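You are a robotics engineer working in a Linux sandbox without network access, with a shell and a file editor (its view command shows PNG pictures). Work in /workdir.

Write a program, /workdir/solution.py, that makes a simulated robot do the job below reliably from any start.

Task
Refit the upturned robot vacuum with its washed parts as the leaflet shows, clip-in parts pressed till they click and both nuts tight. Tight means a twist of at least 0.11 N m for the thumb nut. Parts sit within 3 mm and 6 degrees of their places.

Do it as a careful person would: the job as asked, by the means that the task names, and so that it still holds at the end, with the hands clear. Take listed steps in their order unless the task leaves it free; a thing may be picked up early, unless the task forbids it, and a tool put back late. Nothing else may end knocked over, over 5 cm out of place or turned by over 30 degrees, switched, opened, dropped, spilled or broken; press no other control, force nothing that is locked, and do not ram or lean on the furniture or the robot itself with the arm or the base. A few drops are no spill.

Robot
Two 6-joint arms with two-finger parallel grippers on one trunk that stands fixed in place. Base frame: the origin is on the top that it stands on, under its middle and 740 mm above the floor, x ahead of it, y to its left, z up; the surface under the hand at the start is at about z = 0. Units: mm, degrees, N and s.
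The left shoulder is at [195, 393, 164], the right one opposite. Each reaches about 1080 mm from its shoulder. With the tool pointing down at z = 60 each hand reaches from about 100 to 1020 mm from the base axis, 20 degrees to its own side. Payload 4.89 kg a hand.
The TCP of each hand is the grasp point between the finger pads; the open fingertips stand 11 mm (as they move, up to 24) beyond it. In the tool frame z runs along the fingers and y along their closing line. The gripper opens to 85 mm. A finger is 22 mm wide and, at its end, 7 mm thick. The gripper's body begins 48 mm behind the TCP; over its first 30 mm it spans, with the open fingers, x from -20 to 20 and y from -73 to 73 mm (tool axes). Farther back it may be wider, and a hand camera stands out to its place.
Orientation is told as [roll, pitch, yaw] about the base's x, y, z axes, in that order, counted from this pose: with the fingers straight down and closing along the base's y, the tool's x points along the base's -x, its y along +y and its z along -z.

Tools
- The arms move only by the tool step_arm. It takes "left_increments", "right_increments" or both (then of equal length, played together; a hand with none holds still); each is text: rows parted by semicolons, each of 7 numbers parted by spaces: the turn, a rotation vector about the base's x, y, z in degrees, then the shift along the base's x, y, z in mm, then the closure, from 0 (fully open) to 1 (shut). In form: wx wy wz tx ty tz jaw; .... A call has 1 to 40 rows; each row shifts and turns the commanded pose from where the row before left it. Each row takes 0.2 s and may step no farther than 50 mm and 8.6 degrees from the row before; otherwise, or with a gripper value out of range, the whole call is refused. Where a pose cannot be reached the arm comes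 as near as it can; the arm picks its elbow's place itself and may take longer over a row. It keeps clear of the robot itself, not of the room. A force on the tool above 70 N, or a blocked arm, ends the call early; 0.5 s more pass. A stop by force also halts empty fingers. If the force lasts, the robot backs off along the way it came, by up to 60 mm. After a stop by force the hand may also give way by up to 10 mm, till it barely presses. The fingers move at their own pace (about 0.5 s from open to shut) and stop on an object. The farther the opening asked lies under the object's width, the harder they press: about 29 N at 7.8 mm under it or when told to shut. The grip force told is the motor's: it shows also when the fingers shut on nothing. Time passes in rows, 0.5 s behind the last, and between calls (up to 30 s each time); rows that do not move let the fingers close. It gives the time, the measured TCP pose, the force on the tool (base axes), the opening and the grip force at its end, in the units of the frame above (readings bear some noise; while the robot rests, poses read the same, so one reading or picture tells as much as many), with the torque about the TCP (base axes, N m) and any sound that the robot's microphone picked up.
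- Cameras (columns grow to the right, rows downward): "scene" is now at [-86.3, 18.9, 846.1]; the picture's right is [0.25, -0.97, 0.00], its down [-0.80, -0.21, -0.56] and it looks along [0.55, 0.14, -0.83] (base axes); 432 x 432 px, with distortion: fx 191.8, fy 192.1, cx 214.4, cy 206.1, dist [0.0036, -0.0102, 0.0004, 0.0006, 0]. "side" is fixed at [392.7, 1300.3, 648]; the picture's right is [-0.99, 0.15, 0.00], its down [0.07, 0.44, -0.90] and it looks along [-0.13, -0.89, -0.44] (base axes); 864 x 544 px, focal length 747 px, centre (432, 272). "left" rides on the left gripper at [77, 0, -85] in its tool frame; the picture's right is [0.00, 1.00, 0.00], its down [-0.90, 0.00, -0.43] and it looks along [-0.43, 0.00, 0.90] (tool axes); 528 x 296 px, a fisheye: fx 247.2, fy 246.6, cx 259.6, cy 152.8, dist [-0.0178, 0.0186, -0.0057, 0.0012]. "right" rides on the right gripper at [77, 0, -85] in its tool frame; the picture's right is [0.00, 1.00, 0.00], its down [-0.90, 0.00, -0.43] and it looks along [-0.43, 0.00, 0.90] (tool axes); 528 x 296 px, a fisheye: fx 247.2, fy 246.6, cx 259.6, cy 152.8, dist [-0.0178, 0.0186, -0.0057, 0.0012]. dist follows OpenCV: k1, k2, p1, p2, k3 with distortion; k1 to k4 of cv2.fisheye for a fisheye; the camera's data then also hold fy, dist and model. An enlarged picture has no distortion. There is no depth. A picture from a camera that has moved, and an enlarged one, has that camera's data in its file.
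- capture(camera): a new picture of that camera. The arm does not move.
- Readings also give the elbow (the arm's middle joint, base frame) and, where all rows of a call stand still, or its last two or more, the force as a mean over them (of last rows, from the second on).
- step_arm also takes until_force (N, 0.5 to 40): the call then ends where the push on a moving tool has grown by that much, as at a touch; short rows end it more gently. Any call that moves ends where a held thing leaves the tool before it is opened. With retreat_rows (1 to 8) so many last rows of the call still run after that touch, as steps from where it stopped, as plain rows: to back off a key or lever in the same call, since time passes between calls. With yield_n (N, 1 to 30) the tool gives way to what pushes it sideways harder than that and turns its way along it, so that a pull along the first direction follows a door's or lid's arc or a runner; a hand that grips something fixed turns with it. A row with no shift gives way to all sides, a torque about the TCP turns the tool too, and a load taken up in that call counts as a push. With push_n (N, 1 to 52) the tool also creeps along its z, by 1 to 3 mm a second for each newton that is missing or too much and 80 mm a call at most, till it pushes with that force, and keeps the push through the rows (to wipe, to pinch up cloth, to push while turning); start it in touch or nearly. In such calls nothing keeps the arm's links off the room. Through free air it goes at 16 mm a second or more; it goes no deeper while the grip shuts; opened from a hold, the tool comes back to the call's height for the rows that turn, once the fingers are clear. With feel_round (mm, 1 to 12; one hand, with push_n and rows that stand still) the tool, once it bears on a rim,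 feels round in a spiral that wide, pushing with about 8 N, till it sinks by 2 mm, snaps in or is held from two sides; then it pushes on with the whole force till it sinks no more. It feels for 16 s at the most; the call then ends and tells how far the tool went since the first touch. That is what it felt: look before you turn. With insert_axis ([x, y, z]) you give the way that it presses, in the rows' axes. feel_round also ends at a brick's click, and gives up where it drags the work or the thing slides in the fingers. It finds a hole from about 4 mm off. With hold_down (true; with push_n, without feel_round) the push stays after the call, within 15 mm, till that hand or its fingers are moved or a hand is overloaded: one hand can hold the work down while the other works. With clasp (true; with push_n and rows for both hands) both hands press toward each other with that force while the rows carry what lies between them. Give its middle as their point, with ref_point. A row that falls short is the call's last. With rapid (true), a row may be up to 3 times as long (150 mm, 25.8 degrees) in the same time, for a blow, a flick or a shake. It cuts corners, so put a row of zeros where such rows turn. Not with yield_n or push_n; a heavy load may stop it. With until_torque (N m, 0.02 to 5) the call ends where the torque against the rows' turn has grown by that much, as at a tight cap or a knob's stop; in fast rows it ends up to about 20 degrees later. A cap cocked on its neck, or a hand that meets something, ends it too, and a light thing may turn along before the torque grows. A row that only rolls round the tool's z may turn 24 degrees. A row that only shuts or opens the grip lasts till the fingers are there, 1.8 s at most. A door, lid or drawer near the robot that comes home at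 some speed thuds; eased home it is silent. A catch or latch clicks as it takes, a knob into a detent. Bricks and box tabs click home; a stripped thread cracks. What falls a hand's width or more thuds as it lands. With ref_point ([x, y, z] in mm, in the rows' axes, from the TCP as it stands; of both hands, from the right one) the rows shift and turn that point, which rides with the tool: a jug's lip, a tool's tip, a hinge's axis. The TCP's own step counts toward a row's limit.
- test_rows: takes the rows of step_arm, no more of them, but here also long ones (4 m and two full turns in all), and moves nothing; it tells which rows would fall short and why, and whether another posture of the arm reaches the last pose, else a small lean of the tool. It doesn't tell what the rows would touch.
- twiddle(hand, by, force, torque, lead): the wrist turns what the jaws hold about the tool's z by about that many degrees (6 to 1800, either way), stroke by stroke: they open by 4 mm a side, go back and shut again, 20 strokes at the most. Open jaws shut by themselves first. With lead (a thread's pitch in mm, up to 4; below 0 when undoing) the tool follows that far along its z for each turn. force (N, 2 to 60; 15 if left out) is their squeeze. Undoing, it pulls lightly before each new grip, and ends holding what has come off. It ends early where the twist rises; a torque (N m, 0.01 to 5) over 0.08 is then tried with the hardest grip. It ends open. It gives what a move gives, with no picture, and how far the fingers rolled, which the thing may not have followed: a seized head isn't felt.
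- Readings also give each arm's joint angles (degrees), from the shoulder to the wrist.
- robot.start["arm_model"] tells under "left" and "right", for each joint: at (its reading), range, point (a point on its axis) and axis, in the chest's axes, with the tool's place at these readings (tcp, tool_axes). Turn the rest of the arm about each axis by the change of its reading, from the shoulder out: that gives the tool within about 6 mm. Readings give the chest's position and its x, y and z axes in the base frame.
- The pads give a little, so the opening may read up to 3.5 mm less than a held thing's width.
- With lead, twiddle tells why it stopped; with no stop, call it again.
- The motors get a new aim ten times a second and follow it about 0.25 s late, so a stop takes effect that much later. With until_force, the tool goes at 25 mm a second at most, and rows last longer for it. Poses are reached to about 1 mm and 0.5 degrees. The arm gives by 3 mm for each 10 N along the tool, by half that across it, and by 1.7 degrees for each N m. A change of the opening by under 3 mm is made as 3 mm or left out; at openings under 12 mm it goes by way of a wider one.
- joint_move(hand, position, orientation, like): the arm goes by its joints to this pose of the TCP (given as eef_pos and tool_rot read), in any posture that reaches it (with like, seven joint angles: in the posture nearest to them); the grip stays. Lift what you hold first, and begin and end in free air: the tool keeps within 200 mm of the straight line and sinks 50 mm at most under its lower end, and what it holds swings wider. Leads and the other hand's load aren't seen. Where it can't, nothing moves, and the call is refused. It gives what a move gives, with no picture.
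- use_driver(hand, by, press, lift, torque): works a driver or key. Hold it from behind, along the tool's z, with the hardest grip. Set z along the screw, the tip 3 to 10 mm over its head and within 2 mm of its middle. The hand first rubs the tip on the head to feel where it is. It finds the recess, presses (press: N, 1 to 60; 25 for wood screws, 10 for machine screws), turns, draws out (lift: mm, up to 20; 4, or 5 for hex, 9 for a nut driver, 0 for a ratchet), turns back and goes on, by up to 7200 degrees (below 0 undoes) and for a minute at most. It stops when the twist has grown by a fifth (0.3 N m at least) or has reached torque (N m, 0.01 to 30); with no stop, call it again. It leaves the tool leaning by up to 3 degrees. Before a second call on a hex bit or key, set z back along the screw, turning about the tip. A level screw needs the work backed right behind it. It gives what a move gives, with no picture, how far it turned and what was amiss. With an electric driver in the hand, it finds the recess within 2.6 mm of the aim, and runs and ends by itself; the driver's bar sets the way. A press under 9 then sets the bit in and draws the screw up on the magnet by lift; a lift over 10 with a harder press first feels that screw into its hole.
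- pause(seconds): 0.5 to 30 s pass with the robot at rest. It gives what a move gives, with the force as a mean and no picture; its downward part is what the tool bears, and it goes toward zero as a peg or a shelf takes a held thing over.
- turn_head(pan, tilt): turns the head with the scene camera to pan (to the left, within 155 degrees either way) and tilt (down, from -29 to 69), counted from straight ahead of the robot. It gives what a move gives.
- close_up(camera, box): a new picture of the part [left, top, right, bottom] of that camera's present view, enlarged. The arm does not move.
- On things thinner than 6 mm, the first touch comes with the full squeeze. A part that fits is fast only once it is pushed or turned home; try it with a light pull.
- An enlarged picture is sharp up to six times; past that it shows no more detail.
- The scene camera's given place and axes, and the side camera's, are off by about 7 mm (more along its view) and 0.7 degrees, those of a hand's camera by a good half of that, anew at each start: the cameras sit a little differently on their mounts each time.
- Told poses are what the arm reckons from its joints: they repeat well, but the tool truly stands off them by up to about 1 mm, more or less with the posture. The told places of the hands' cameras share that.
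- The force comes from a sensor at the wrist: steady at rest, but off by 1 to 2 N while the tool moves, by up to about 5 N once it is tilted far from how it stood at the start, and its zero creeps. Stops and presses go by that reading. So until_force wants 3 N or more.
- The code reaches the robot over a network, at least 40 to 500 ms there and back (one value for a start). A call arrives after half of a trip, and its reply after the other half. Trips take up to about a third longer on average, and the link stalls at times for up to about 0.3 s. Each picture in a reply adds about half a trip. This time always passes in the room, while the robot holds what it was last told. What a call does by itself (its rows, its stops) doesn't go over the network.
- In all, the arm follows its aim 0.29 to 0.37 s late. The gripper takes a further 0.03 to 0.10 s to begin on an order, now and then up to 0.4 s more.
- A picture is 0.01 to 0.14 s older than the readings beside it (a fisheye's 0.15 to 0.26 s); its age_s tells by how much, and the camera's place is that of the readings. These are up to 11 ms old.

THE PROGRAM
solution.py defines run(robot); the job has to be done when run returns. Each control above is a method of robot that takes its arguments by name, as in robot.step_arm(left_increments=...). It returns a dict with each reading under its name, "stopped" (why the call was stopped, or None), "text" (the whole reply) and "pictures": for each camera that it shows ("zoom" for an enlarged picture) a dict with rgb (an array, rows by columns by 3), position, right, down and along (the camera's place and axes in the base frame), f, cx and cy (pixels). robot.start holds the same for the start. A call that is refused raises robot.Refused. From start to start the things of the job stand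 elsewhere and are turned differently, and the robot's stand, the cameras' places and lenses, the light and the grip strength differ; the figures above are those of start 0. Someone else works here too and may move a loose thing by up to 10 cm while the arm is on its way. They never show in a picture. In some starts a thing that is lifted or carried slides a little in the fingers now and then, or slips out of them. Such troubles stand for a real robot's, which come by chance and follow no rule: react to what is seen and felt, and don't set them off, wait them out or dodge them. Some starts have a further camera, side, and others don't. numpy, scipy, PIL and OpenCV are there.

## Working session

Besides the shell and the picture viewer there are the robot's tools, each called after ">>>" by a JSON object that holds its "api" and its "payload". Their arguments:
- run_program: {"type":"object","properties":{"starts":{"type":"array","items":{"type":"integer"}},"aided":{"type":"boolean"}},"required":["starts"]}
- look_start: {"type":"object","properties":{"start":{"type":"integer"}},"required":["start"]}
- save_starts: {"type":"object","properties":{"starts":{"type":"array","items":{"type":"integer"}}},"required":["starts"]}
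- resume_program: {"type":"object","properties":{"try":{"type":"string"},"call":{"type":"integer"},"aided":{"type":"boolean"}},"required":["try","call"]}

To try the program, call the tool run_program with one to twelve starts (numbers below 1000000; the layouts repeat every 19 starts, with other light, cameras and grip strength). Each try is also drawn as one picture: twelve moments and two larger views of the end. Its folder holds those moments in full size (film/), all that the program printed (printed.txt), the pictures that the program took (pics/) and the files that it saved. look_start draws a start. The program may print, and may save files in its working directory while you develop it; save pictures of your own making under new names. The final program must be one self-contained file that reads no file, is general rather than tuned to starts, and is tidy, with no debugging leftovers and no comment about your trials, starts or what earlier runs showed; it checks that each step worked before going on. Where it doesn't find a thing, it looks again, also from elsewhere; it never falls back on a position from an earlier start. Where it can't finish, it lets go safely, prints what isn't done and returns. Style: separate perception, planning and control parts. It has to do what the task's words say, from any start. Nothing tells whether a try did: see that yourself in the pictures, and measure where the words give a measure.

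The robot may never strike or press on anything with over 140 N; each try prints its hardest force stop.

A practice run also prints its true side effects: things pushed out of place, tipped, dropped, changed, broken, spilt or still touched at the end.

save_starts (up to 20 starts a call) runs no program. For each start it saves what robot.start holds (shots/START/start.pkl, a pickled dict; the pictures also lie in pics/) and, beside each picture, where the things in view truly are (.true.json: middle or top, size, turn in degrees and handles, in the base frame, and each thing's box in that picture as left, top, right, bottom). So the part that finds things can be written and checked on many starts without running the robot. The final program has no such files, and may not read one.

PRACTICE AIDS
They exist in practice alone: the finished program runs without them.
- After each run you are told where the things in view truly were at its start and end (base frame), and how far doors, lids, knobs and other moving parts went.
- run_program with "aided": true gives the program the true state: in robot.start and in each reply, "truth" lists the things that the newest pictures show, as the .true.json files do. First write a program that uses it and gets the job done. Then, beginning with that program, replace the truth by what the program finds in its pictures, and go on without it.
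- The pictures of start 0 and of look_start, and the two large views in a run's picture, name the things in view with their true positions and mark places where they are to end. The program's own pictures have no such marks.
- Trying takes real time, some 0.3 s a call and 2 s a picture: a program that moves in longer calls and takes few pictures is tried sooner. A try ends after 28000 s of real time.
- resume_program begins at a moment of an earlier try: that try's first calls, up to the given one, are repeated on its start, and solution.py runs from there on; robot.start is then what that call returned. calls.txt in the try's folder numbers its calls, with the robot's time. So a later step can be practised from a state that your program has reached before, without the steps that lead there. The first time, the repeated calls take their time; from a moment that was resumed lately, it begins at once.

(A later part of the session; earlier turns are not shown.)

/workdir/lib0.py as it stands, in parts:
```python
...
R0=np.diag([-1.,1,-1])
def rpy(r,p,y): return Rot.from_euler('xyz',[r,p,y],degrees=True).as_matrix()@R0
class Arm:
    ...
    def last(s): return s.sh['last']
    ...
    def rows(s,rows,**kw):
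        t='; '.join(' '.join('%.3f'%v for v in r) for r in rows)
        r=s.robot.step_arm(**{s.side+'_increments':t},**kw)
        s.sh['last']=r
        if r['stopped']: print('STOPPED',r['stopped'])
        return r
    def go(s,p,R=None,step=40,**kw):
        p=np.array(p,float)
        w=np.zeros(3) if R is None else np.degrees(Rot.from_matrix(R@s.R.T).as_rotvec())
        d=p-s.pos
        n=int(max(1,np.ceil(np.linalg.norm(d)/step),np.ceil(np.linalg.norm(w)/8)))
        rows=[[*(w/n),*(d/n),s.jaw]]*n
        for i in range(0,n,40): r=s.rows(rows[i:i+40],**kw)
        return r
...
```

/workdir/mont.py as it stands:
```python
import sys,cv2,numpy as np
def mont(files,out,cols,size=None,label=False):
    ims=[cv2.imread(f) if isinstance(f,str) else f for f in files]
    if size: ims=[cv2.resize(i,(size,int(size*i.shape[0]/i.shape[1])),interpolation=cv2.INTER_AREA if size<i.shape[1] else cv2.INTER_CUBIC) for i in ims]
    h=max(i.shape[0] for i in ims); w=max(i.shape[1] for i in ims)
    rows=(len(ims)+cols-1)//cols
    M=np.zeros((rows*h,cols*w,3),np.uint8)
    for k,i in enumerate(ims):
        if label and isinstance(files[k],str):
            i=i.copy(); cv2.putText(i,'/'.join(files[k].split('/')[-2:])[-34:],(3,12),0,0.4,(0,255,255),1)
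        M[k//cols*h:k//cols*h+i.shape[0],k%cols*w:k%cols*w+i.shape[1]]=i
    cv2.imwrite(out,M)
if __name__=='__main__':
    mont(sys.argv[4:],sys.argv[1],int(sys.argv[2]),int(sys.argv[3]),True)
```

View /tmp/a.png

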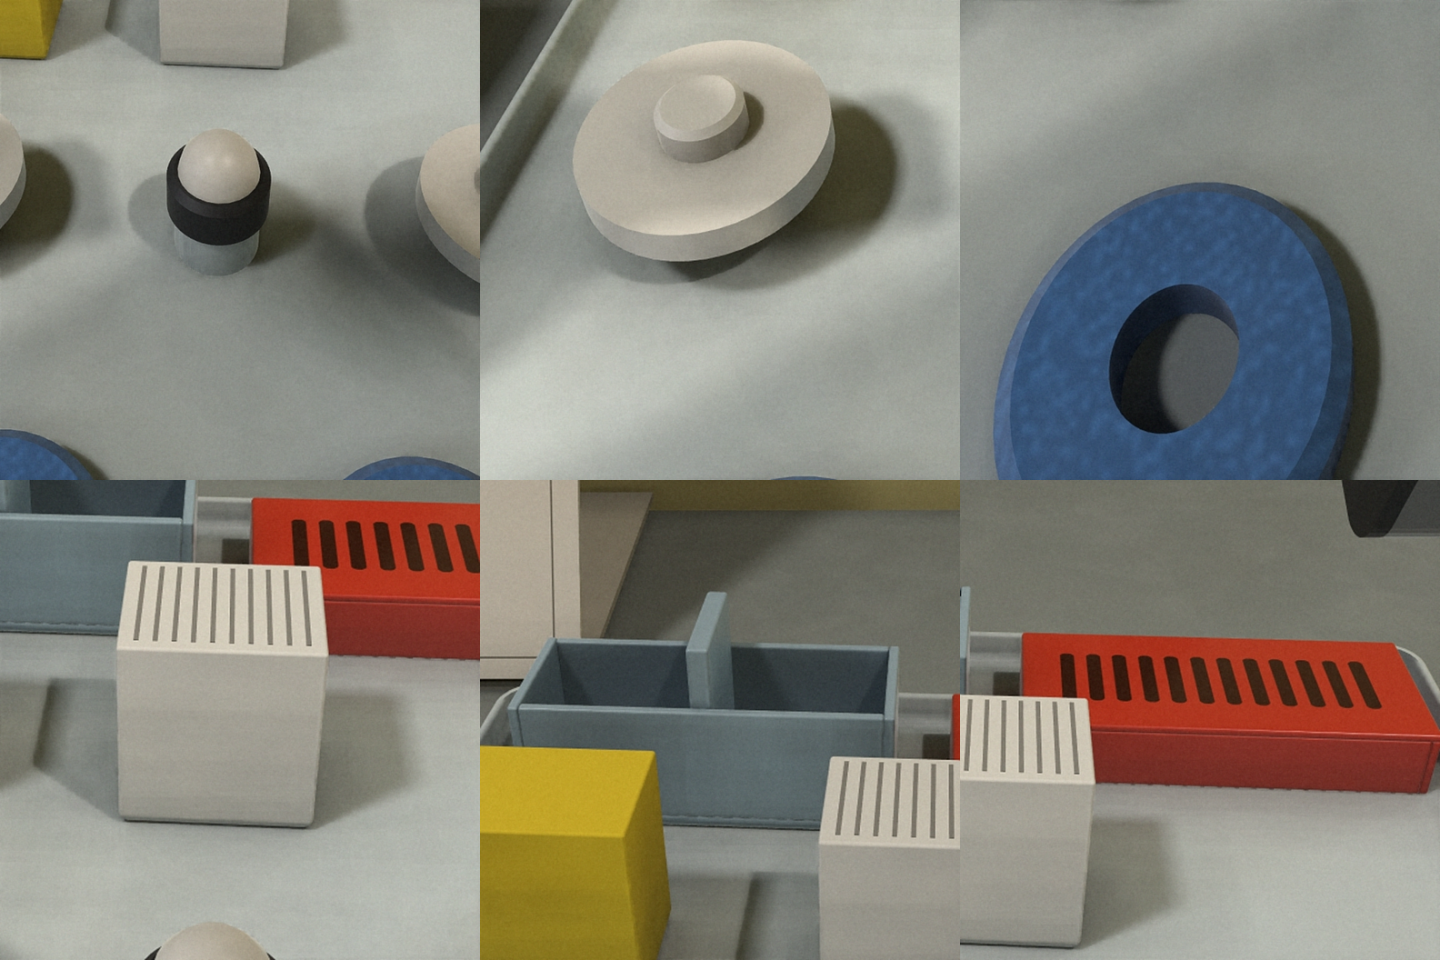

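View /tmp/b.png

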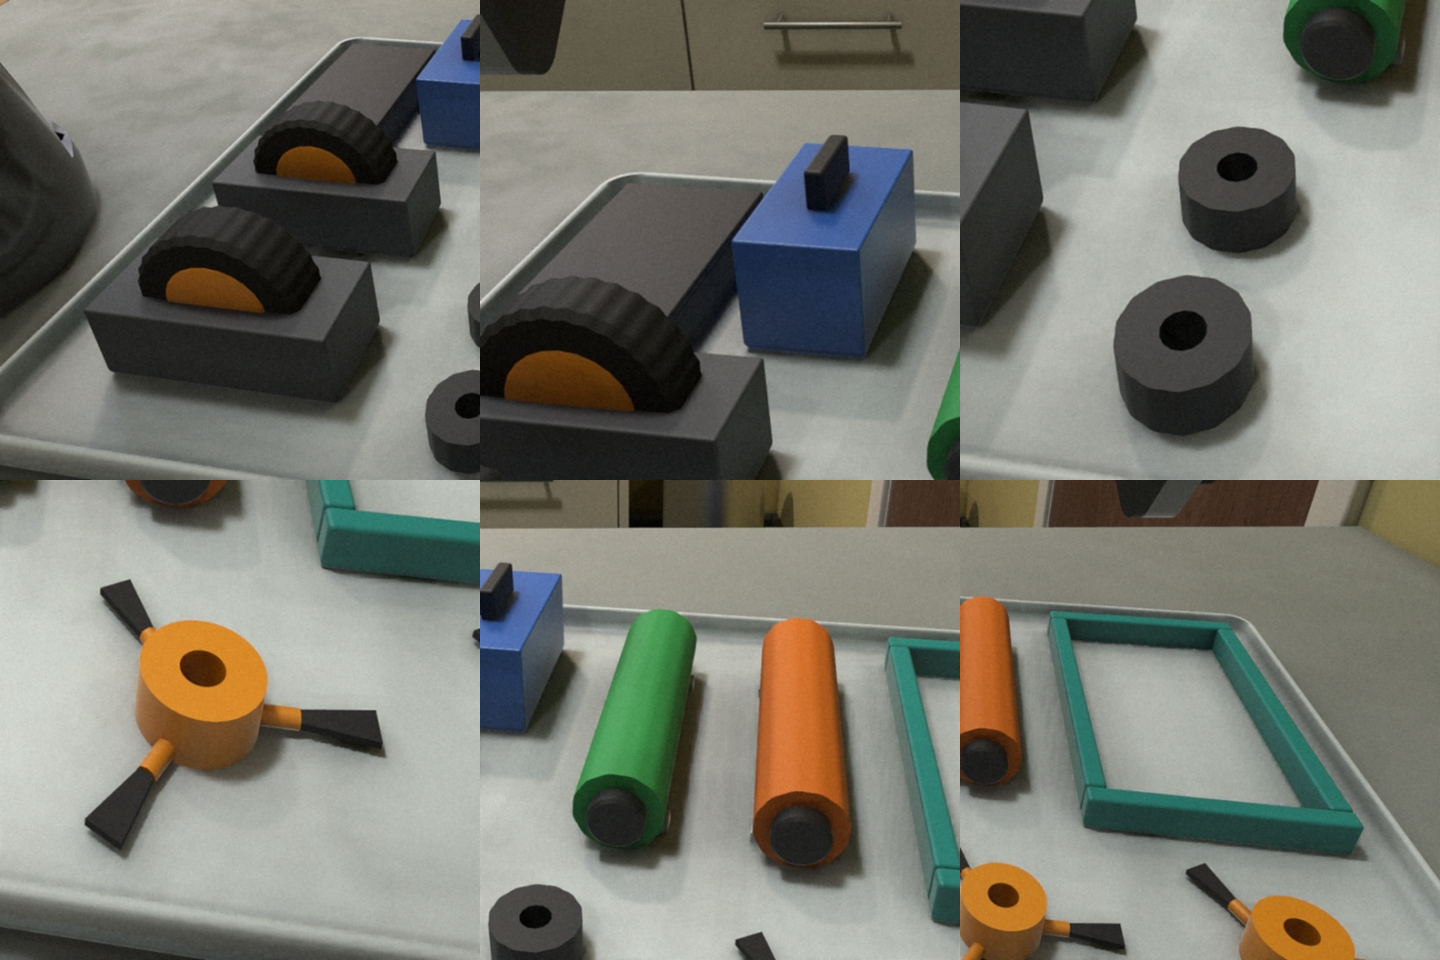

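View /tmp/c.png

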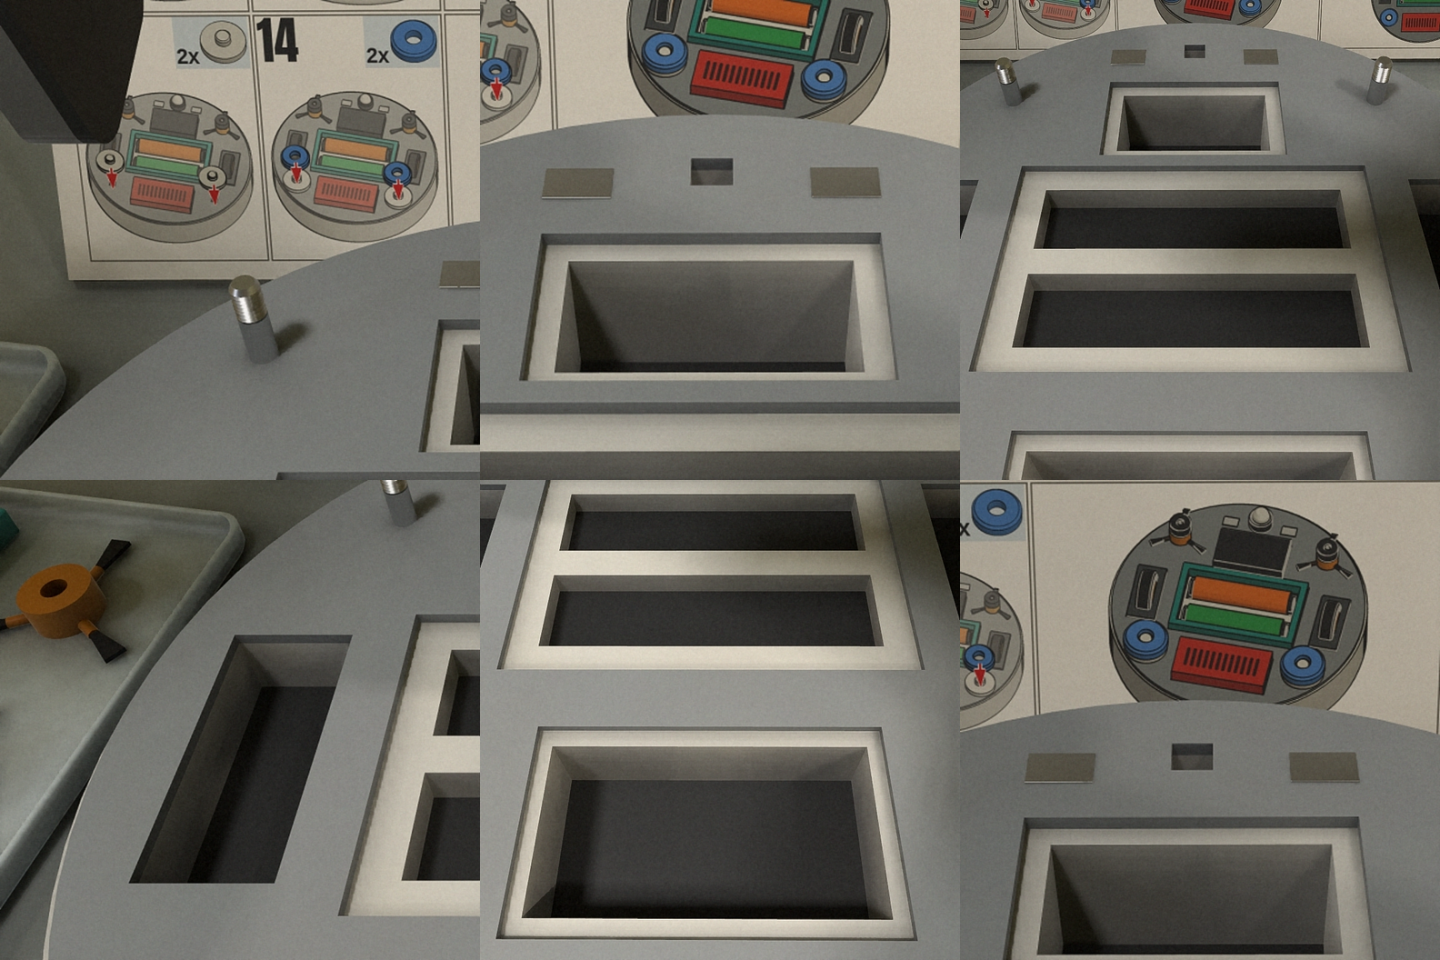

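```bash
cd /workdir; cat > tab2.py <<'E'
import json,glob,pickle,numpy as np
def things(s):
    T={}
    for f in glob.glob(f'shots/{s}/pics/*.true.json'):
        for t in json.load(open(f))['things']:
            T[(t['name'],tuple(t['centre']))]=t
    return [T[k] for k in sorted(T)]
if __name__=='__main__':
  for s in range(19):
    st=pickle.load(open(f'shots/{s}/start.pkl','rb'))
    o=''
    for t in things(s):
        if t['name'] in('battery cover','battery pack','drive module'):
            c=np.array(t['centre'][:2]); o+=' %s(%d,%d) L%3d R%3d |'%(t['name'][-5:],*c,np.linalg.norm(c-[60,420]),np.linalg.norm(c-[60,-420]))
    print(s,o, st['arm_model']['left']['point'][0],len(things(s)))
E
python3 tab2.py
```

```text
0  cover(224,531) L198 R965 |  pack(282,527) L246 R972 | odule(224,373) L170 R809 | odule(234,438) L174 R875 | [60.0, 420.0, 0.0] 16
1  cover(205,482) L157 R913 |  pack(262,489) L213 R931 | odule(234,393) L176 R831 | odule(237,327) L199 R767 | [60.0, 420.0, 0.0] 16
2  cover(215,533) L191 R965 |  pack(273,540) L244 R983 | odule(244,444) L185 R883 | odule(247,378) L191 R819 | [60.0, 420.0, 0.0] 16
3  cover(211,391) L153 R824 |  pack(269,398) L210 R844 | odule(238,302) L213 R743 | odule(240,236) L257 R680 | [60.0, 420.0, 0.0] 16
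4  cover(180,430) L120 R858 |  pack(238,435) L178 R873 | odule(205,274) L205 R708 | odule(205,340) L165 R773 | [60.0, 420.0, 0.0] 16
5  cover(205,491) L161 R922 |  pack(263,495) L216 R937 | odule(226,335) L186 R773 | odule(228,401) L169 R838 | [60.0, 420.0, 0.0] 16
6  cover(218,402) L159 R837 |  pack(276,403) L216 R850 | odule(233,245) L246 R687 | odule(237,311) L207 R752 | [60.0, 420.0, 0.0] 16
7  cover(230,480) L180 R915 |  pack(288,485) L237 R933 | odule(255,324) L217 R769 | odule(255,390) L197 R833 | [60.0, 420.0, 0.0] 16
8  cover(218,402) L159 R837 |  pack(276,403) L216 R850 | odule(232,244) L246 R685 | odule(237,310) L208 R751 | [60.0, 420.0, 0.0] 16
9  cover(207,408) L147 R840 |  pack(265,411) L205 R855 | odule(227,251) L237 R691 | odule(229,317) L197 R756 | [60.0, 420.0, 0.0] 16
10  cover(224,383) L168 R819 |  pack(282,389) L224 R838 | odule(250,293) L228 R737 | odule(252,227) L272 R674 | [60.0, 420.0, 0.0] 16
11  cover(204,532) L182 R962 |  pack(262,536) L232 R977 | odule(227,375) L172 R812 | odule(228,441) L169 R877 | [60.0, 420.0, 0.0] 16
12  cover(196,486) L151 R916 |  pack(253,495) L207 R935 | odule(228,398) L169 R835 | odule(233,332) L194 R771 | [60.0, 420.0, 0.0] 16
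13  cover(214,404) L154 R838 |  pack(272,409) L212 R855 | odule(240,248) L248 R691 | odule(240,314) L208 R755 | [60.0, 420.0, 0.0] 16
14  cover(213,390) L155 R824 |  pack(271,396) L212 R842 | odule(240,301) L215 R743 | odule(241,235) L258 R679 | [60.0, 420.0, 0.0] 16
15  cover(199,435) L139 R866 |  pack(256,446) L197 R887 | odule(233,348) L187 R787 | odule(239,282) L226 R724 | [60.0, 420.0, 0.0] 16
16  cover(208,389) L151 R822 |  pack(265,399) L206 R844 | odule(240,301) L215 R743 | odule(245,236) L260 R681 | [60.0, 420.0, 0.0] 16
17  cover(215,397) L156 R831 |  pack(273,399) L214 R846 | odule(232,240) L248 R682 | odule(235,305) L209 R745 | [60.0, 420.0, 0.0] 16
18  cover(180,530) L162 R957 |  pack(238,535) L211 R971 | odule(205,374) L152 R807 | odule(205,440) L146 R872 | [60.0, 420.0, 0.0] 16
```

```bash
cd /workdir; cat >> lib0.py <<'E'
def test(arm,poses):
    p,R=arm.pos,arm.R; rows=[]
    for q,Q in poses:
        q=np.array(q,float)
        w=np.degrees(Rot.from_matrix(Q@R.T).as_rotvec()); rows.append([*w,*(q-p),0]); p,R=q,Q
    t='; '.join(' '.join('%.3f'%v for v in r) for r in rows)
    return arm.robot.test_rows(**{arm.side+'_increments':t})
E
cat > ex4.py <<'E'
def run(robot):
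    sh={'last':robot.start}
    L=Arm(robot,'left',sh); Rr=Arm(robot,'right',sh)
    L.go([400,450,250])
    r=test(L,[([300,450,150],rpy(0,0,0)),([300,450,20],rpy(0,0,0))]); print(r)
    for yaw in (0,90,-90):
      for x,y in ((260,430),(240,430),(220,430),(200,430),(180,430),(205,340),(205,440),(180,530),(215,533),(205,490)):
        r=test(L,[([300,y,150],rpy(0,0,yaw)),([x,y,150],rpy(0,0,yaw)),([x,y,20],rpy(0,0,yaw))]); print('L',yaw,x,y,r['text'][:400])
    L.go([300,800,300])
    Rr.go([400,100,250])
    for yaw in (0,90,-90):
      for x,y in ((180,430),(205,340),(205,440),(180,530),(215,533),(205,490)):
        r=test(Rr,[([300,250,150],rpy(0,0,yaw)),([x,y,150],rpy(0,0,yaw)),([x,y,20],rpy(0,0,yaw))]); print('R',yaw,x,y,r['text'][:400])
E
cat lib0.py ex4.py > solution.py
```

```text
(no output)
```

>>> {"api": "run_program", "payload": {"starts": [0]}}

```text
start 0: the program ran to its end; ended at 16 s after 52 calls; force stops 0; side effects: none; picture: runs/006_start0/film.png
truly, at the start (base frame, mm): robot vacuum middle [360.0, 100.0, 46.0], turned -90.0 degrees; battery pack middle [282.0, 527.0, 28.0], turned -99.0 degrees; orange roller middle [392.0, 474.0, 18.0], turned -99.0 degrees; green roller middle [337.0, 483.0, 18.0], turned -99.0 degrees; side brush middle [468.0, 335.0, 11.0], turned -99.0 degrees; side brush middle [384.0, 348.0, 11.0], turned -99.0 degrees; dust cup middle [485.0, -176.0, 31.0], turned -94.0 degrees; foam filter middle [407.0, -146.0, 29.0], turned -94.0 degrees; pleated filter middle [401.0, -231.0, 29.0], turned -94.0 degrees; mop pad middle [227.0, -175.0, 10.0], turned -94.0 degrees; mop pad middle [222.0, -265.0, 10.0], turned -94.0 degrees; battery cover middle [224.0, 531.0, 12.0], turned -99.0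 degrees; drive module middle [234.0, 438.0, 30.0], turned -99.0 degrees; drive module middle [224.0, 373.0, 30.0], turned -99.0 degrees; castor middle [311.0, -226.0, 24.0], turned -94.0 degrees; roller guard middle [474.0, 461.0, 11.0], turned -99.0 degrees
truly, at the end (base frame, mm): robot vacuum middle [360.0, 100.0, 46.0], turned -90.0 degrees; battery pack middle [282.0, 527.0, 28.0], turned -99.0 degrees; orange roller middle [392.0, 474.0, 18.0], turned -99.0 degrees; green roller middle [337.0, 483.0, 18.0], turned -99.0 degrees; side brush middle [468.0, 335.0, 11.0], turned -99.0 degrees; side brush middle [384.0, 348.0, 11.0], turned -99.0 degrees; dust cup middle [485.0, -176.0, 31.0], turned -94.0 degrees; foam filter middle [407.0, -146.0, 29.0], turned -94.0 degrees; pleated filter middle [401.0, -231.0, 29.0], turned -94.0 degrees; mop pad middle [227.0, -175.0, 10.0], turned -94.0 degrees; mop pad middle [222.0, -265.0, 10.0], turned -94.0 degrees; battery cover middle [224.0, 531.0, 12.0], turned -99.0 degrees; drive module middle [234.0, 438.0, 30.0], turned -99.0 degrees; drive module middle [224.0, 373.0, 30.0], turned -99.0 degrees; castor middle [311.0, -226.0, 24.0], turned -94.0 degrees; roller guard middle [474.0, 461.0, 11.0], turned -99.0 degrees
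ere)
R 0 215 533 right hand would fall short: row 2, 3 (row 2: the arm would meet the other arm; short by 265.0 mm and 0.0 degrees; no clear posture reaches the last pose from here)
R 0 205 490 right hand would fall short: row 2, 3 (row 2: the arm would meet the other arm; short by 226.0 mm and 0.0 degrees; no clear posture reaches the last pose from here)
R 90 180 430 right hand would fall short: row 2, 3 (row 2: the arm would meet the other arm; short by 183.0 mm and 0.0 degrees; no clear posture reaches the last pose from here)
R 90 205 340 right hand would fall short: row 2, 3 (row 2: the arm would meet the other arm; short by 98.0 mm and 0.0 degrees; no clear posture reaches the last pose from here)
R 90 205 440 right hand would fall short: row 2, 3 (row 2: the arm would meet the other arm; short by 179.0 mm and 0.0 degrees; no clear posture reaches the last pose from here)
R 90 180 530 right hand would fall short: row 2, 3 (row 2: the arm would meet the other arm; short by 272.0 mm and 0.0 degrees; no clear posture reaches the last pose from here)
R 90 215 533 right hand would fall short: row 2, 3 (row 2: the arm would meet the other arm; short by 263.0 mm and 0.0 degrees; no clear posture reaches the last pose from here)
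R 90 205 490 right hand would fall short: row 2, 3 (row 2: the arm would meet the other arm; short by 226.0 mm and 0.0 degrees; no clear posture reaches the last pose from here)
R -90 180 430 right hand would fall short: row 2, 3 (row 2: the arm would meet the other arm; short by 192.0 mm and 0.0 degrees; no clear posture reaches the last pose from here)
R -90 205 340 right hand would fall short: row 2, 3 (row 2: the arm would meet the other arm; short by 110.0 mm and 0.0 degrees; no clear posture reaches the last pose from here)
R -90 205 440 right hand would fall short: row 2, 3 (row 2: the arm would meet the other arm; short by 183.0 mm and 0.0 degrees; no clear posture reaches the last pose from here)
R -90 180 530 right hand would fall short: row 2, 3 (row 2: the arm would meet the other arm; short by 273.0 mm and 0.0 degrees; no clear posture reaches the last pose from here)
R -90 215 533 right hand would fall short: row 2, 3 (row 2: the arm would meet the other arm; short by 263.0 mm and 0.0 degrees; no clear posture reaches the last pose from here)
R -90 205 490 right hand would fall short: row 2, 3 (row 2: the arm would meet the other arm; short by 226.0 mm and 0.0 degrees; no clear posture reaches the last pose from here)
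```

```bash
cd /workdir; cat runs/006_start0/printed.txt | cut -c1-420
```

```text
{'stopped': None, 'text': "left hand would fall short: row 2 (row 2: the arm would meet the robot's body; short by 18.0 mm and 0.0 degrees; no clear posture reaches the last pose from here; it does with the tool turned by [-15.0, 0.0, 0.0] degrees about the base axes)", 'left hand would fall short': "row 2 (row 2: the arm would meet the robot's body; short by 18.0 mm and 0.0 degrees; no clear posture reaches the last
L 0 260 430 left hand would fall short: row 3 (row 3: the arm would meet the robot's body; short by 51.0 mm and 0.0 degrees; another posture of the arm reaches the last pose)
L 0 240 430 left hand would fall short: row 2, 3 (row 2: the arm would meet the robot's body; short by 14.0 mm and 0.0 degrees; no clear posture reaches the last pose from here; it does with the tool turned by [0.0, 15.0, 0.0] degrees about the base axes)
L 0 220 430 left hand would fall short: row 2, 3 (row 2: the arm would meet the robot's body; short by 34.0 mm and 0.0 degrees; no clear posture reaches the last pose from here; it does with the tool turned by [-21.0, 21.0, 0.0] degrees about the base axes)
L 0 200 430 left hand would fall short: row 2, 3 (row 2: the arm would meet the robot's body; short by 53.0 mm and 0.0 degrees; no clear posture reaches the last pose from here; it does with the tool turned by [0.0, 30.0, 0.0] degrees about the base axes)
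L 0 180 430 left hand would fall short: row 2, 3 (row 2: the arm would meet the robot's body; short by 74.0 mm and 0.0 degrees; no clear posture reaches the last pose from here)
L 0 205 340 left hand would fall short: row 2, 3 (row 2: the arm would meet the robot's body; short by 24.0 mm and 0.0 degrees; no clear posture reaches the last pose from here; it does with the tool turned by [0.0, 30.0, 0.0] degrees about the base axes)
L 0 205 440 left hand would fall short: row 2, 3 (row 2: the arm would meet the robot's body; short by 49.0 mm and 0.0 degrees; no clear posture reaches the last pose from here; it does with the tool turned by [-21.0, 21.0, 0.0] degrees about the base axes)
L 0 180 530 left hand would fall short: row 2, 3 (row 2: the arm would meet the robot's body; short by 58.0 mm and 0.0 degrees; no clear posture reaches the last pose from here; it does with the tool turned by [11.0, 11.0, 0.0] degrees about the base axes)
L 0 215 533 left hand would fall short: row 2, 3 (row 2: the arm would meet the robot's body; short by 21.0 mm and 0.0 degrees; no clear posture reaches the last pose from here; it does with the tool turned by [-11.0, 11.0, 0.0] degrees about the base axes)
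L 0 205 490 left hand would fall short: row 2, 3 (row 2: the arm would meet the robot's body; short by 47.0 mm and 0.0 degrees; no clear posture reaches the last pose from here; it does with the tool turned by [-21.0, 21.0, 0.0] degrees about the base axes)
L 90 260 430 left hand would fall short: row 3 (row 3: the arm would meet the robot's body; short by 51.0 mm and 0.0 degrees; another posture of the arm reaches the last pose)
L 90 240 430 left hand would fall short: row 2, 3 (row 2: the arm would meet the robot's body; short by 5.0 mm and 0.0 degrees; no clear posture reaches the last pose from here; it does with the tool turned by [0.0, 15.0, 0.0] degrees about the base axes)
L 90 220 430 left hand would fall short: row 2, 3 (row 2: the arm would meet the robot's body; short by 25.0 mm and 0.0 degrees; no clear posture reaches the last pose from here; it does with the tool turned by [-21.0, 21.0, 0.0] degrees about the base axes)
L 90 200 430 left hand would fall short: row 2, 3 (row 2: the arm would meet the robot's body; short by 45.0 mm and 0.0 degrees; no clear posture reaches the last pose from here)
L 90 180 430 left hand would fall short: row 2, 3 (row 2: the arm would meet the robot's body; short by 65.0 mm and 0.0 degrees; no clear posture reaches the last pose from here)
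L 90 205 340 left hand would fall short: row 2, 3 (row 2: the arm would meet the robot's body; short by 47.0 mm and 0.0 degrees; no clear posture reaches the last pose from here; it does with the tool turned by [15.0, 0.0, 0.0] degrees about the base axes)
L 90 205 440 left hand would fall short: row 2, 3 (row 2: the arm would meet the robot's body; short by 36.0 mm and 0.0 degrees; no clear posture reaches the last pose from here)
L 90 180 530 left hand would fall short: row 2, 3 (row 2: the arm would meet the robot's body; short by 38.0 mm and 0.0 degrees; no clear posture reaches the last pose from here; it does with the tool turned by [-21.0, 21.0, 0.0] degrees about the base axes)
L 90 215 533 left hand would fall short: row 3 (row 3: the arm would meet the robot's body; short by 130.0 mm and 0.0 degrees; no clear posture reaches the last pose from here; it does with the tool turned by [-11.0, 11.0, 0.0] degrees about the base axes)
L 90 205 490 left hand would fall short: row 2, 3 (row 2: the arm would meet the robot's body; short by 39.0 mm and 0.0 degrees; no clear posture reaches the last pose from here; it does with the tool turned by [-21.0, 21.0, 0.0] degrees about the base axes)
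L -90 260 430 left hand would fall short: row 3 (row 3: the arm would meet the robot's body; short by 50.0 mm and 0.0 degrees; another posture of the arm reaches the last pose)
L -90 240 430 left hand would fall short: row 2, 3 (row 2: the arm would meet the robot's body; short by 4.0 mm and 0.0 degrees; no clear posture reaches the last pose from here; it does with the tool turned by [0.0, 15.0, 0.0] degrees about the base axes)
L -90 220 430 left hand would fall short: row 2, 3 (row 2: the arm would meet the robot's body; short by 24.0 mm and 0.0 degrees; no clear posture reaches the last pose from here; it does with the tool turned by [0.0, 30.0, 0.0] degrees about the base axes)
L -90 200 430 left hand would fall short: row 2, 3 (row 2: the arm would meet the robot's body; short by 44.0 mm and 0.0 degrees; no clear posture reaches the last pose from here)
L -90 180 430 left hand would fall short: row 2, 3 (row 2: the arm would meet the robot's body; short by 64.0 mm and 0.0 degrees; no clear posture reaches the last pose from here)
L -90 205 340 left hand would fall short: row 2, 3 (row 2: the arm would meet the robot's body; short by 47.0 mm and 0.0 degrees; no clear posture reaches the last pose from here; it does with the tool turned by [15.0, 0.0, 0.0] degrees about the base axes)
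L -90 205 440 left hand would fall short: row 2, 3 (row 2: the arm would meet the robot's body; short by 34.0 mm and 0.0 degrees; no clear posture reaches the last pose from here)
L -90 180 530 left hand would fall short: row 2, 3 (row 2: joint 6 at its end (1 is at the shoulder); short by 22.0 mm and 0.0 degrees; no clear posture reaches the last pose from here; it does with the tool turned by [11.0, 11.0, 0.0] degrees about the base axes)
L -90 215 533 left hand would fall short: row 3 (row 3: the arm would meet the robot's body; short by 92.0 mm and 0.0 degrees; another posture of the arm reaches the last pose)
L -90 205 490 left hand would fall short: row 2, 3 (row 2: the arm would meet the robot's body; short by 39.0 mm and 0.0 degrees; no clear posture reaches the last pose from here; it does with the tool turned by [0.0, 30.0, 0.0] degrees about the base axes)
R 0 180 430 right hand would fall short: row 2, 3 (row 2: the arm would meet the other arm; short by 189.0 mm and 0.0 degrees; no clear posture reaches the last pose from here)
R 0 205 340 right hand would fall short: row 2, 3 (row 2: the arm would meet the other arm; short by 106.0 mm and 0.0 degrees; no clear posture reaches the last pose from here)
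R 0 205 440 right hand would fall short: row 2, 3 (row 2: the arm would meet the other arm; short by 182.0 mm and 0.0 degrees; no clear posture reaches the last pose from here)
R 0 180 530 right hand would fall short: row 2, 3 (row 2: the arm would meet the other arm; short by 272.0 mm and 0.0 degrees; no clear posture reaches the last pose from here)
R 0 215 533 right hand would fall short: row 2, 3 (row 2: the arm would meet the other arm; short by 265.0 mm and 0.0 degrees; no clear posture reaches the last pose from here)
R 0 205 490 right hand would fall short: row 2, 3 (row 2: the arm would meet the other arm; short by 226.0 mm and 0.0 degrees; no clear posture reaches the last pose from here)
R 90 180 430 right hand would fall short: row 2, 3 (row 2: the arm would meet the other arm; short by 183.0 mm and 0.0 degrees; no clear posture reaches the last pose from here)
R 90 205 340 right hand would fall short: row 2, 3 (row 2: the arm would meet the other arm; short by 98.0 mm and 0.0 degrees; no clear posture reaches the last pose from here)
R 90 205 440 right hand would fall short: row 2, 3 (row 2: the arm would meet the other arm; short by 179.0 mm and 0.0 degrees; no clear posture reaches the last pose from here)
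R 90 180 530 right hand would fall short: row 2, 3 (row 2: the arm would meet the other arm; short by 272.0 mm and 0.0 degrees; no clear posture reaches the last pose from here)
R 90 215 533 right hand would fall short: row 2, 3 (row 2: the arm would meet the other arm; short by 263.0 mm and 0.0 degrees; no clear posture reaches the last pose from here)
R 90 205 490 right hand would fall short: row 2, 3 (row 2: the arm would meet the other arm; short by 226.0 mm and 0.0 degrees; no clear posture reaches the last pose from here)
R -90 180 430 right hand would fall short: row 2, 3 (row 2: the arm would meet the other arm; short by 192.0 mm and 0.0 degrees; no clear posture reaches the last pose from here)
R -90 205 340 right hand would fall short: row 2, 3 (row 2: the arm would meet the other arm; short by 110.0 mm and 0.0 degrees; no clear posture reaches the last pose from here)
R -90 205 440 right hand would fall short: row 2, 3 (row 2: the arm would meet the other arm; short by 183.0 mm and 0.0 degrees; no clear posture reaches the last pose from here)
R -90 180 530 right hand would fall short: row 2, 3 (row 2: the arm would meet the other arm; short by 273.0 mm and 0.0 degrees; no clear posture reaches the last pose from here)
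R -90 215 533 right hand would fall short: row 2, 3 (row 2: the arm would meet the other arm; short by 263.0 mm and 0.0 degrees; no clear posture reaches the last pose from here)
R -90 205 490 right hand would fall short: row 2, 3 (row 2: the arm would meet the other arm; short by 226.0 mm and 0.0 degrees; no clear posture reaches the last pose from here)
```

```bash
cd /workdir; cat >> lib0.py <<'E'
def fk(model,q,chest=np.array([0,0,164.])):
    T=np.eye(4); pts=[]
    for a,at,p,ax in zip(q,model['at'],model['point'],model['axis']):
        pts.append(T[:3,:3]@p+T[:3,3]+chest)
        if np.linalg.norm(ax)<.5: continue
        R=Rot.from_rotvec(np.radians(a-at)*np.array(ax)/np.linalg.norm(ax)).as_matrix()
        M=np.eye(4); M[:3,:3]=R; M[:3,3]=np.array(p)-R@p; T=T@M
    return T[:3,:3]@model['tcp']+T[:3,3]+chest, T[:3,:3]@np.array(model['tool_axes']).T, np.array(pts)
def to_rpy(R): return Rot.from_matrix(R@R0.T).as_euler('xyz',degrees=True)
E
python3 - <<'E'
from lib0 import *
np.set_printoptions(precision=0,suppress=True)
m=pickle.load(open('shots/0/start.pkl','rb'))['arm_model']['left']
for q in ([-21.8, -9.0, 0.0, 108.6, 76.2, 99.4, -19.8],[60,-30,0,70,40,90,0],[90,-40,0,80,40,90,0],[90,-50,0,90,40,90,0],[75,-45,0,90,45,90,0]):
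    p,R,pts=fk(m,q); print(q,p,to_rpy(R)); print(pts.tolist().__len__(), [list(map(int,x)) for x in pts])
E
```

```text
[-21.8, -9.0, 0.0, 108.6, 76.2, 99.4, -19.8] [389. 450. 260.] [ 0. 25.  0.]
7 [[60, 420, 164], [111, 291, 164], [111, 291, 164], [0, 388, 583], [359, 532, 518], [406, 414, 518], [449, 449, 388]]
[60, -30, 0, 70, 40, 90, 0] [ 14. 232. 590.] [ -0.   0. -60.]
7 [[60, 420, 164], [-59, 351, 164], [-59, 351, 164], [-52, 600, 532], [73, 382, 832], [-36, 318, 832], [13, 232, 732]]
[90, -40, 0, 80, 40, 90, 0] [-74. 341. 548.] [ -0.   0. -90.]
7 [[60, 420, 164], [-78, 420, 164], [-78, 420, 164], [53, 693, 489], [53, 441, 789], [-73, 441, 789], [-74, 341, 689]]
[90, -50, 0, 90, 40, 90, 0] [-74. 394. 495.] [ -0.   0. -90.]
7 [[60, 420, 164], [-78, 420, 164], [-78, 420, 164], [53, 745, 437], [53, 493, 737], [-73, 493, 737], [-74, 393, 637]]
[75, -45, 0, 90, 45, 90, 0] [-50. 311. 500.] [ -0.   0. -75.]
7 [[60, 420, 164], [-73, 384, 164], [-73, 384, 164], [-24, 708, 464], [47, 440, 741], [-75, 407, 741], [-49, 311, 641]]
```

```bash
cd /workdir; python3 mont.py /tmp/a.png 4 400 $(for i in 2 3 4 5 6 7 8 9 10 11 12 13; do echo shots/$i/pics/000_scene.png; done)
```

```text
(no output)
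```

View /tmp/a.png

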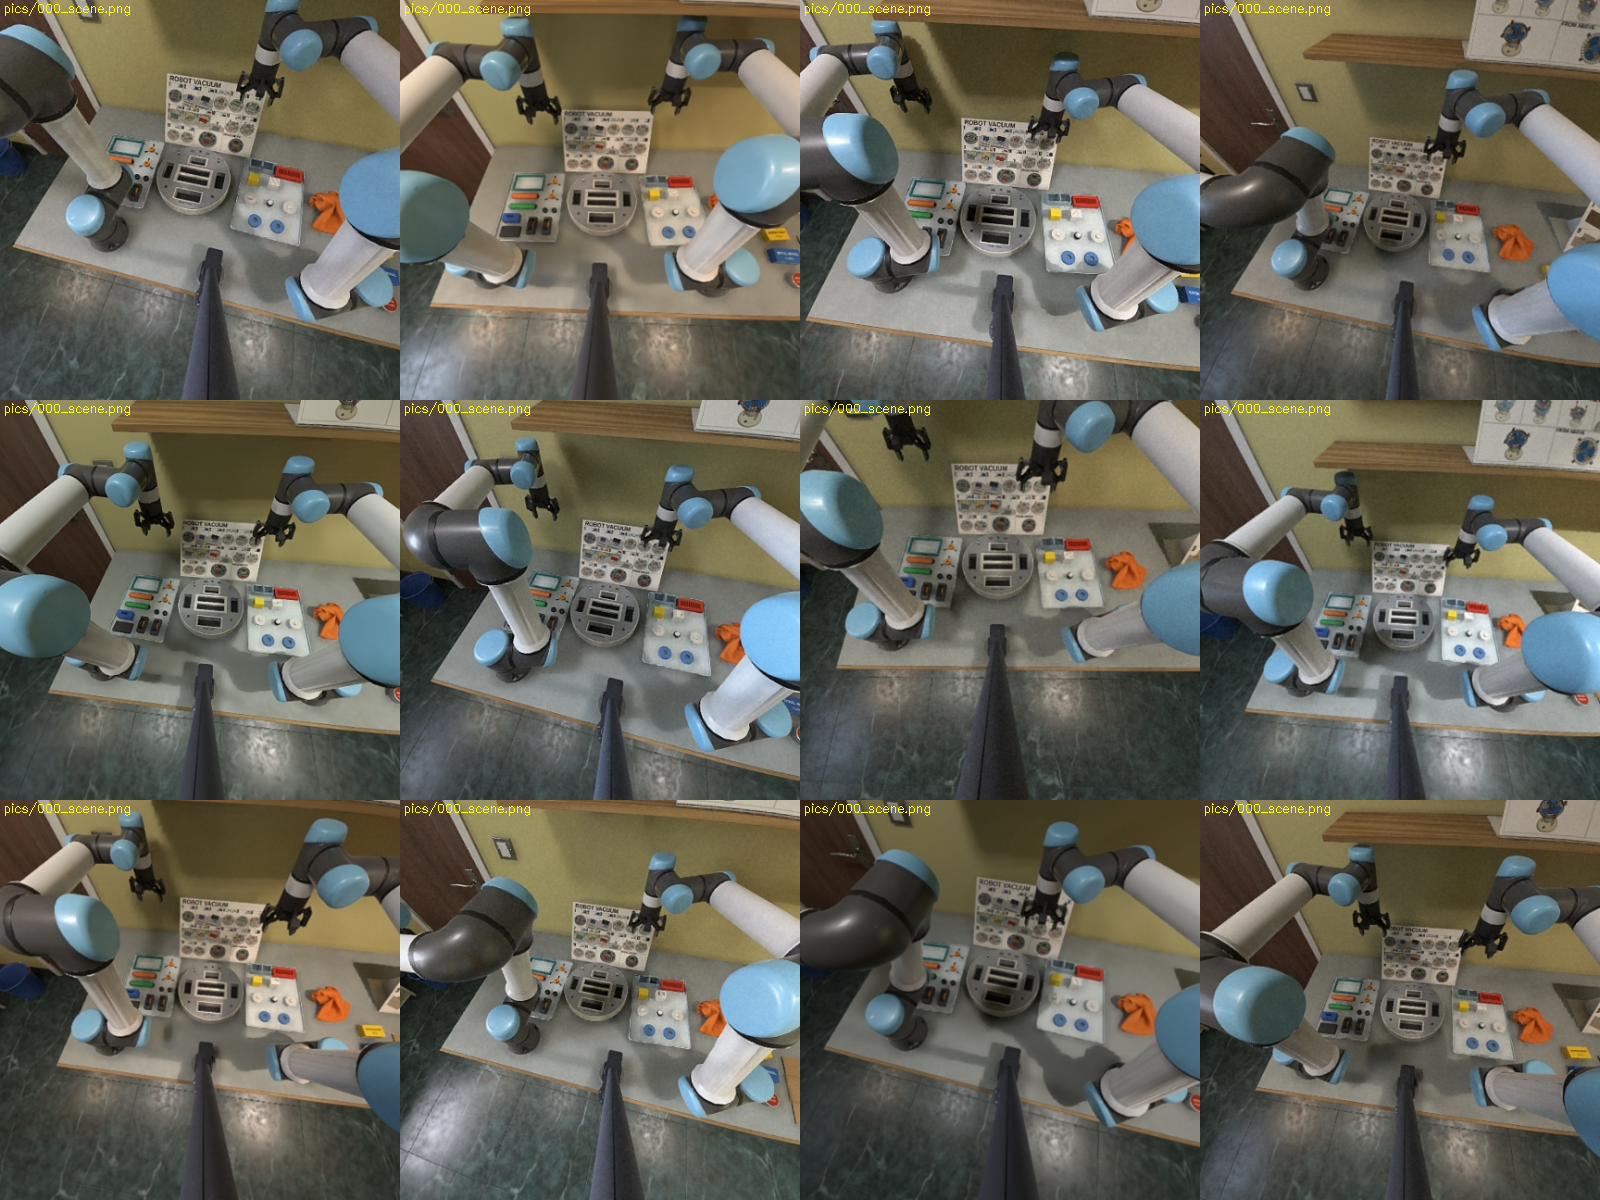

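```bash
cd /workdir; cat >> lib0.py <<'E'
def joint_path(arm,model,q,n=30):
    q0=np.array(arm.last[arm.side+'_joint angles'],float); q=np.array(q,float)
    p,R,_=fk(model,q0); rows=[]
    for t in np.linspace(0,1,n+1)[1:]:
        p1,R1,_=fk(model,q0+t*(q-q0))
        rows.append([*np.degrees(Rot.from_matrix(R1@R.T).as_rotvec()),*(p1-p),arm.jaw]); p,R=p1,R1
    return arm.rows(rows)
def brief(r):
    t=r['text']
    if 'short' not in t: return 'ok'
    import re
    m=re.search(r'row (\d+): (.*?); short by ([\d.]+)',t)
    w={'the arm would meet the robot\'s body':'B','the arm would meet the other arm':'O'}.get(m.group(2),m.group(2)[:10])
    return '%s%s:%d'%(w,m.group(1),float(m.group(3)))
E
cat > ex5.py <<'E'
def run(robot):
    sh={'last':robot.start}
    L=Arm(robot,'left',sh); Rr=Arm(robot,'right',sh)
    M=robot.start['arm_model']
    Rr.go([450,-250,300])
    L.go([400,450,250])
    pts=((180,430),(200,435),(210,390),(205,490),(180,530),(215,533),(238,435),(265,400),(262,490),(238,535),(282,527))
    print(pts)
    for yaw in (90,-90):
      for roll in (-45,-30,-15,15,30,45):
        o=[]
        R=Rot.from_euler('x',roll,degrees=True).as_matrix()@rpy(0,0,yaw)
        for x,y in pts:
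            z=15 if x<230 else 48
            r=test(L,[([400,y,200],R),([x,y,z+70],R),([x,y,z],R)]); o.append(brief(r))
        print('L',yaw,roll,o)
    dp=((205,274),(205,340),(205,374),(205,440),(228,400),(244,444),(240,236),(240,300))
    print(dp)
    for yaw in (0,180):
      for pitch in (0,15,30,45):
        o=[]
        R=Rot.from_euler('y',pitch,degrees=True).as_matrix()@rpy(0,0,yaw*.999)
        for x,y in dp:
            r=test(L,[([400,y,200],R),([x,y,120],R),([x,y,45],R)]); o.append(brief(r))
        print('L',yaw,pitch,o)
    L.go([400,450,400])
    r=joint_path(L,M['left'],[75,-45,0,90,45,90,0],40); print(r['text'])
    Rr.go([400,100,250])
    for yaw in (90,-90):
      for roll in (0,15,30):
        o=[]
        R=Rot.from_euler('x',roll,degrees=True).as_matrix()@rpy(0,0,yaw)
        for x,y in pts:
            z=15 if x<230 else 48
            r=test(Rr,[([300,250,200],R),([x,y,z+70],R),([x,y,z],R)]); o.append(brief(r))
        print('R',yaw,roll,o)
    for yaw in (0,180):
      for pitch in (0,15,30):
        o=[]
        R=Rot.from_euler('y',pitch,degrees=True).as_matrix()@rpy(0,0,yaw*.999)
        for x,y in dp:
            r=test(Rr,[([300,250,200],R),([x,y,120],R),([x,y,45],R)]); o.append(brief(r))
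        print('R',yaw,pitch,o)
E
cat lib0.py ex5.py > solution.py
```

```text
(no output)
```

>>> {"api": "run_program", "payload": {"starts": [0]}}

```text
start 0: the program ran to its end; ended at 69 s after 315 calls; force stops 0; side effects: none; picture: runs/007_start0/film.png
truly, at the start (base frame, mm): robot vacuum middle [360.0, 100.0, 46.0], turned -90.0 degrees; battery pack middle [282.0, 527.0, 28.0], turned -99.0 degrees; orange roller middle [392.0, 474.0, 18.0], turned -99.0 degrees; green roller middle [337.0, 483.0, 18.0], turned -99.0 degrees; side brush middle [468.0, 335.0, 11.0], turned -99.0 degrees; side brush middle [384.0, 348.0, 11.0], turned -99.0 degrees; dust cup middle [485.0, -176.0, 31.0], turned -94.0 degrees; foam filter middle [407.0, -146.0, 29.0], turned -94.0 degrees; pleated filter middle [401.0, -231.0, 29.0], turned -94.0 degrees; mop pad middle [227.0, -175.0, 10.0], turned -94.0 degrees; mop pad middle [222.0, -265.0, 10.0], turned -94.0 degrees; battery cover middle [224.0, 531.0, 12.0], turned -99.0 degrees; drive module middle [234.0, 438.0, 30.0], turned -99.0 degrees; drive module middle [224.0, 373.0, 30.0], turned -99.0 degrees; castor middle [311.0, -226.0, 24.0], turned -94.0 degrees; roller guard middle [474.0, 461.0, 11.0], turned -99.0 degrees
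truly, at the end (base frame, mm): robot vacuum middle [360.0, 100.0, 46.0], turned -90.0 degrees; battery pack middle [282.0, 527.0, 28.0], turned -99.0 degrees; orange roller middle [392.0, 474.0, 18.0], turned -99.0 degrees; green roller middle [337.0, 483.0, 18.0], turned -99.0 degrees; side brush middle [468.0, 335.0, 11.0], turned -99.0 degrees; side brush middle [384.0, 348.0, 11.0], turned -99.0 degrees; dust cup middle [485.0, -176.0, 31.0], turned -94.0 degrees; foam filter middle [407.0, -146.0, 29.0], turned -94.0 degrees; pleated filter middle [401.0, -231.0, 29.0], turned -94.0 degrees; mop pad middle [227.0, -175.0, 10.0], turned -94.0 degrees; mop pad middle [222.0, -265.0, 10.0], turned -94.0 degrees; battery cover middle [224.0, 531.0, 12.0], turned -99.0 degrees; drive module middle [234.0, 438.0, 30.0], turned -99.0 degrees; drive module middle [224.0, 373.0, 30.0], turned -99.0 degrees; castor middle [311.0, -226.0, 24.0], turned -94.0 degrees; roller guard middle [474.0, 461.0, 11.0], turned -99.0 degrees
 (240, 300))
L 0 0 ['B2:9', 'B2:44', 'B2:44', 'B2:54', 'B2:22', 'B2:14', 'ok', 'B3:67']
L 0 15 ['B3:6', 'B3:74', 'B2:8', 'B2:22', 'ok', 'ok', 'ok', 'ok']
L 0 30 ['ok', 'ok', 'ok', 'ok', 'ok', 'ok', 'ok', 'ok']
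L 0 45 ['ok', 'ok', 'ok', 'ok', 'ok', 'ok', 'ok', 'ok']
L 180 0 ['joint 6 at1:6', 'B2:24', 'B2:34', 'B2:54', 'B2:22', 'B2:14', 'joint 6 at1:14', 'joint 6 at2:157']
L 180 15 ['joint 6 at1:6', 'B3:44', 'B2:7', 'B2:21', 'ok', 'ok', 'joint 6 at1:13', 'joint 6 at1:3']
L 180 30 ['joint 6 at1:7', 'ok', 'ok', 'ok', 'ok', 'ok', 'joint 6 at1:13', 'joint 6 at1:3']
L 180 45 ['joint 6 at1:7', 'ok', 'ok', 'ok', 'ok', 'ok', 'joint 6 at1:12', 'joint 6 at1:4']
time: 47.8
left_eef_pos: [-49.3, 312.6, 500.3]
left_tool_rot: [0.0, -0.2, -75.1]
left_wrist_force: [-0.5, 0.8, -0.4]
left_wrist_torque: [-0.11, -0.08, 0.0]
left_grip_width: 85.3
left_grip_force: 0.0
left_joint angles: [74.6, -45.3, 0.0, 90.0, 44.9, 90.0, -0.5]
left_elbow: [-27.0, 708.8, 463.0]
right_eef_pos: [449.8, -249.9, 299.8]
right_tool_rot: [0.0, 0.0, 0.0]
right_wrist_force: [-0.2, -0.1, 0.3]
right_wrist_torque: [0.03, -0.02, 0.0]
right_grip_width: 85.3
right_grip_force: 0.1
right_joint angles: [5.2, -11.8, 0.0, 107.4, 95.6, 90.0, 5.2]
right_elbow: [-27.0, -421.1, 579.9]
left joints allow a turn about the tool's z of: [170.0, -170.0]
chest position: [0.1, 0.1, 164.0]
chest axes: [[1.0, 0.0, 0.0], [0.0, 1.0, 0.0], [0.0, 0.0, 1.0]]
head pan, tilt: [14.4, 55.6]
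R 90 0 ['O2:61', 'O2:28', 'B3:31', 'joint 3 at2:13', 'joint 3 at2:63', 'joint 3 at2:70', 'ok', 'ok', 'joint 3 at2:34', 'joint 3 at2:82', 'joint 3 at2:81']
R 90 15 ['O2:57', 'O2:28', 'B3:31', 'B3:36', 'O2:80', 'ok', 'ok', 'ok', 'ok', 'ok', 'joint 3 at2:4']
R 90 30 ['O2:52', 'O2:27', 'B3:36', 'B3:42', 'O2:87', 'ok', 'ok', 'ok', 'ok', 'ok', 'ok']
R -90 0 ['O2:61', 'O2:28', 'B3:31', 'joint 3 at2:13', 'joint 3 at2:63', 'joint 3 at2:69', 'ok', 'ok', 'joint 3 at2:33', 'joint 3 at2:82', 'joint 3 at2:81']
R -90 15 ['O2:57', 'O2:30', 'B3:32', 'B3:37', 'O2:83', 'ok', 'ok', 'ok', 'ok', 'ok', 'joint 3 at2:4']
R -90 30 ['O2:52', 'O2:27', 'B3:38', 'B3:44', 'O2:87', 'ok', 'ok', 'ok', 'ok', 'ok', 'ok']
R 0 0 ['ok', 'ok', 'O3:69', 'O2:6', 'O3:34', 'ok', 'ok', 'ok']
R 0 15 ['ok', 'ok', 'ok', 'ok', 'ok', 'ok', 'ok', 'ok']
R 0 30 ['ok', 'ok', 'ok', 'ok', 'ok', 'joint 3 at2:20', 'ok', 'ok']
R 180 0 ['ok', 'ok', 'ok', 'ok', 'ok', 'ok', 'ok', 'ok']
R 180 15 ['ok', 'ok', 'ok', 'ok', 'ok', 'ok', 'ok', 'ok']
R 180 30 ['ok', 'ok', 'ok', 'ok', 'ok', 'joint 3 at2:23', 'ok', 'ok']
```

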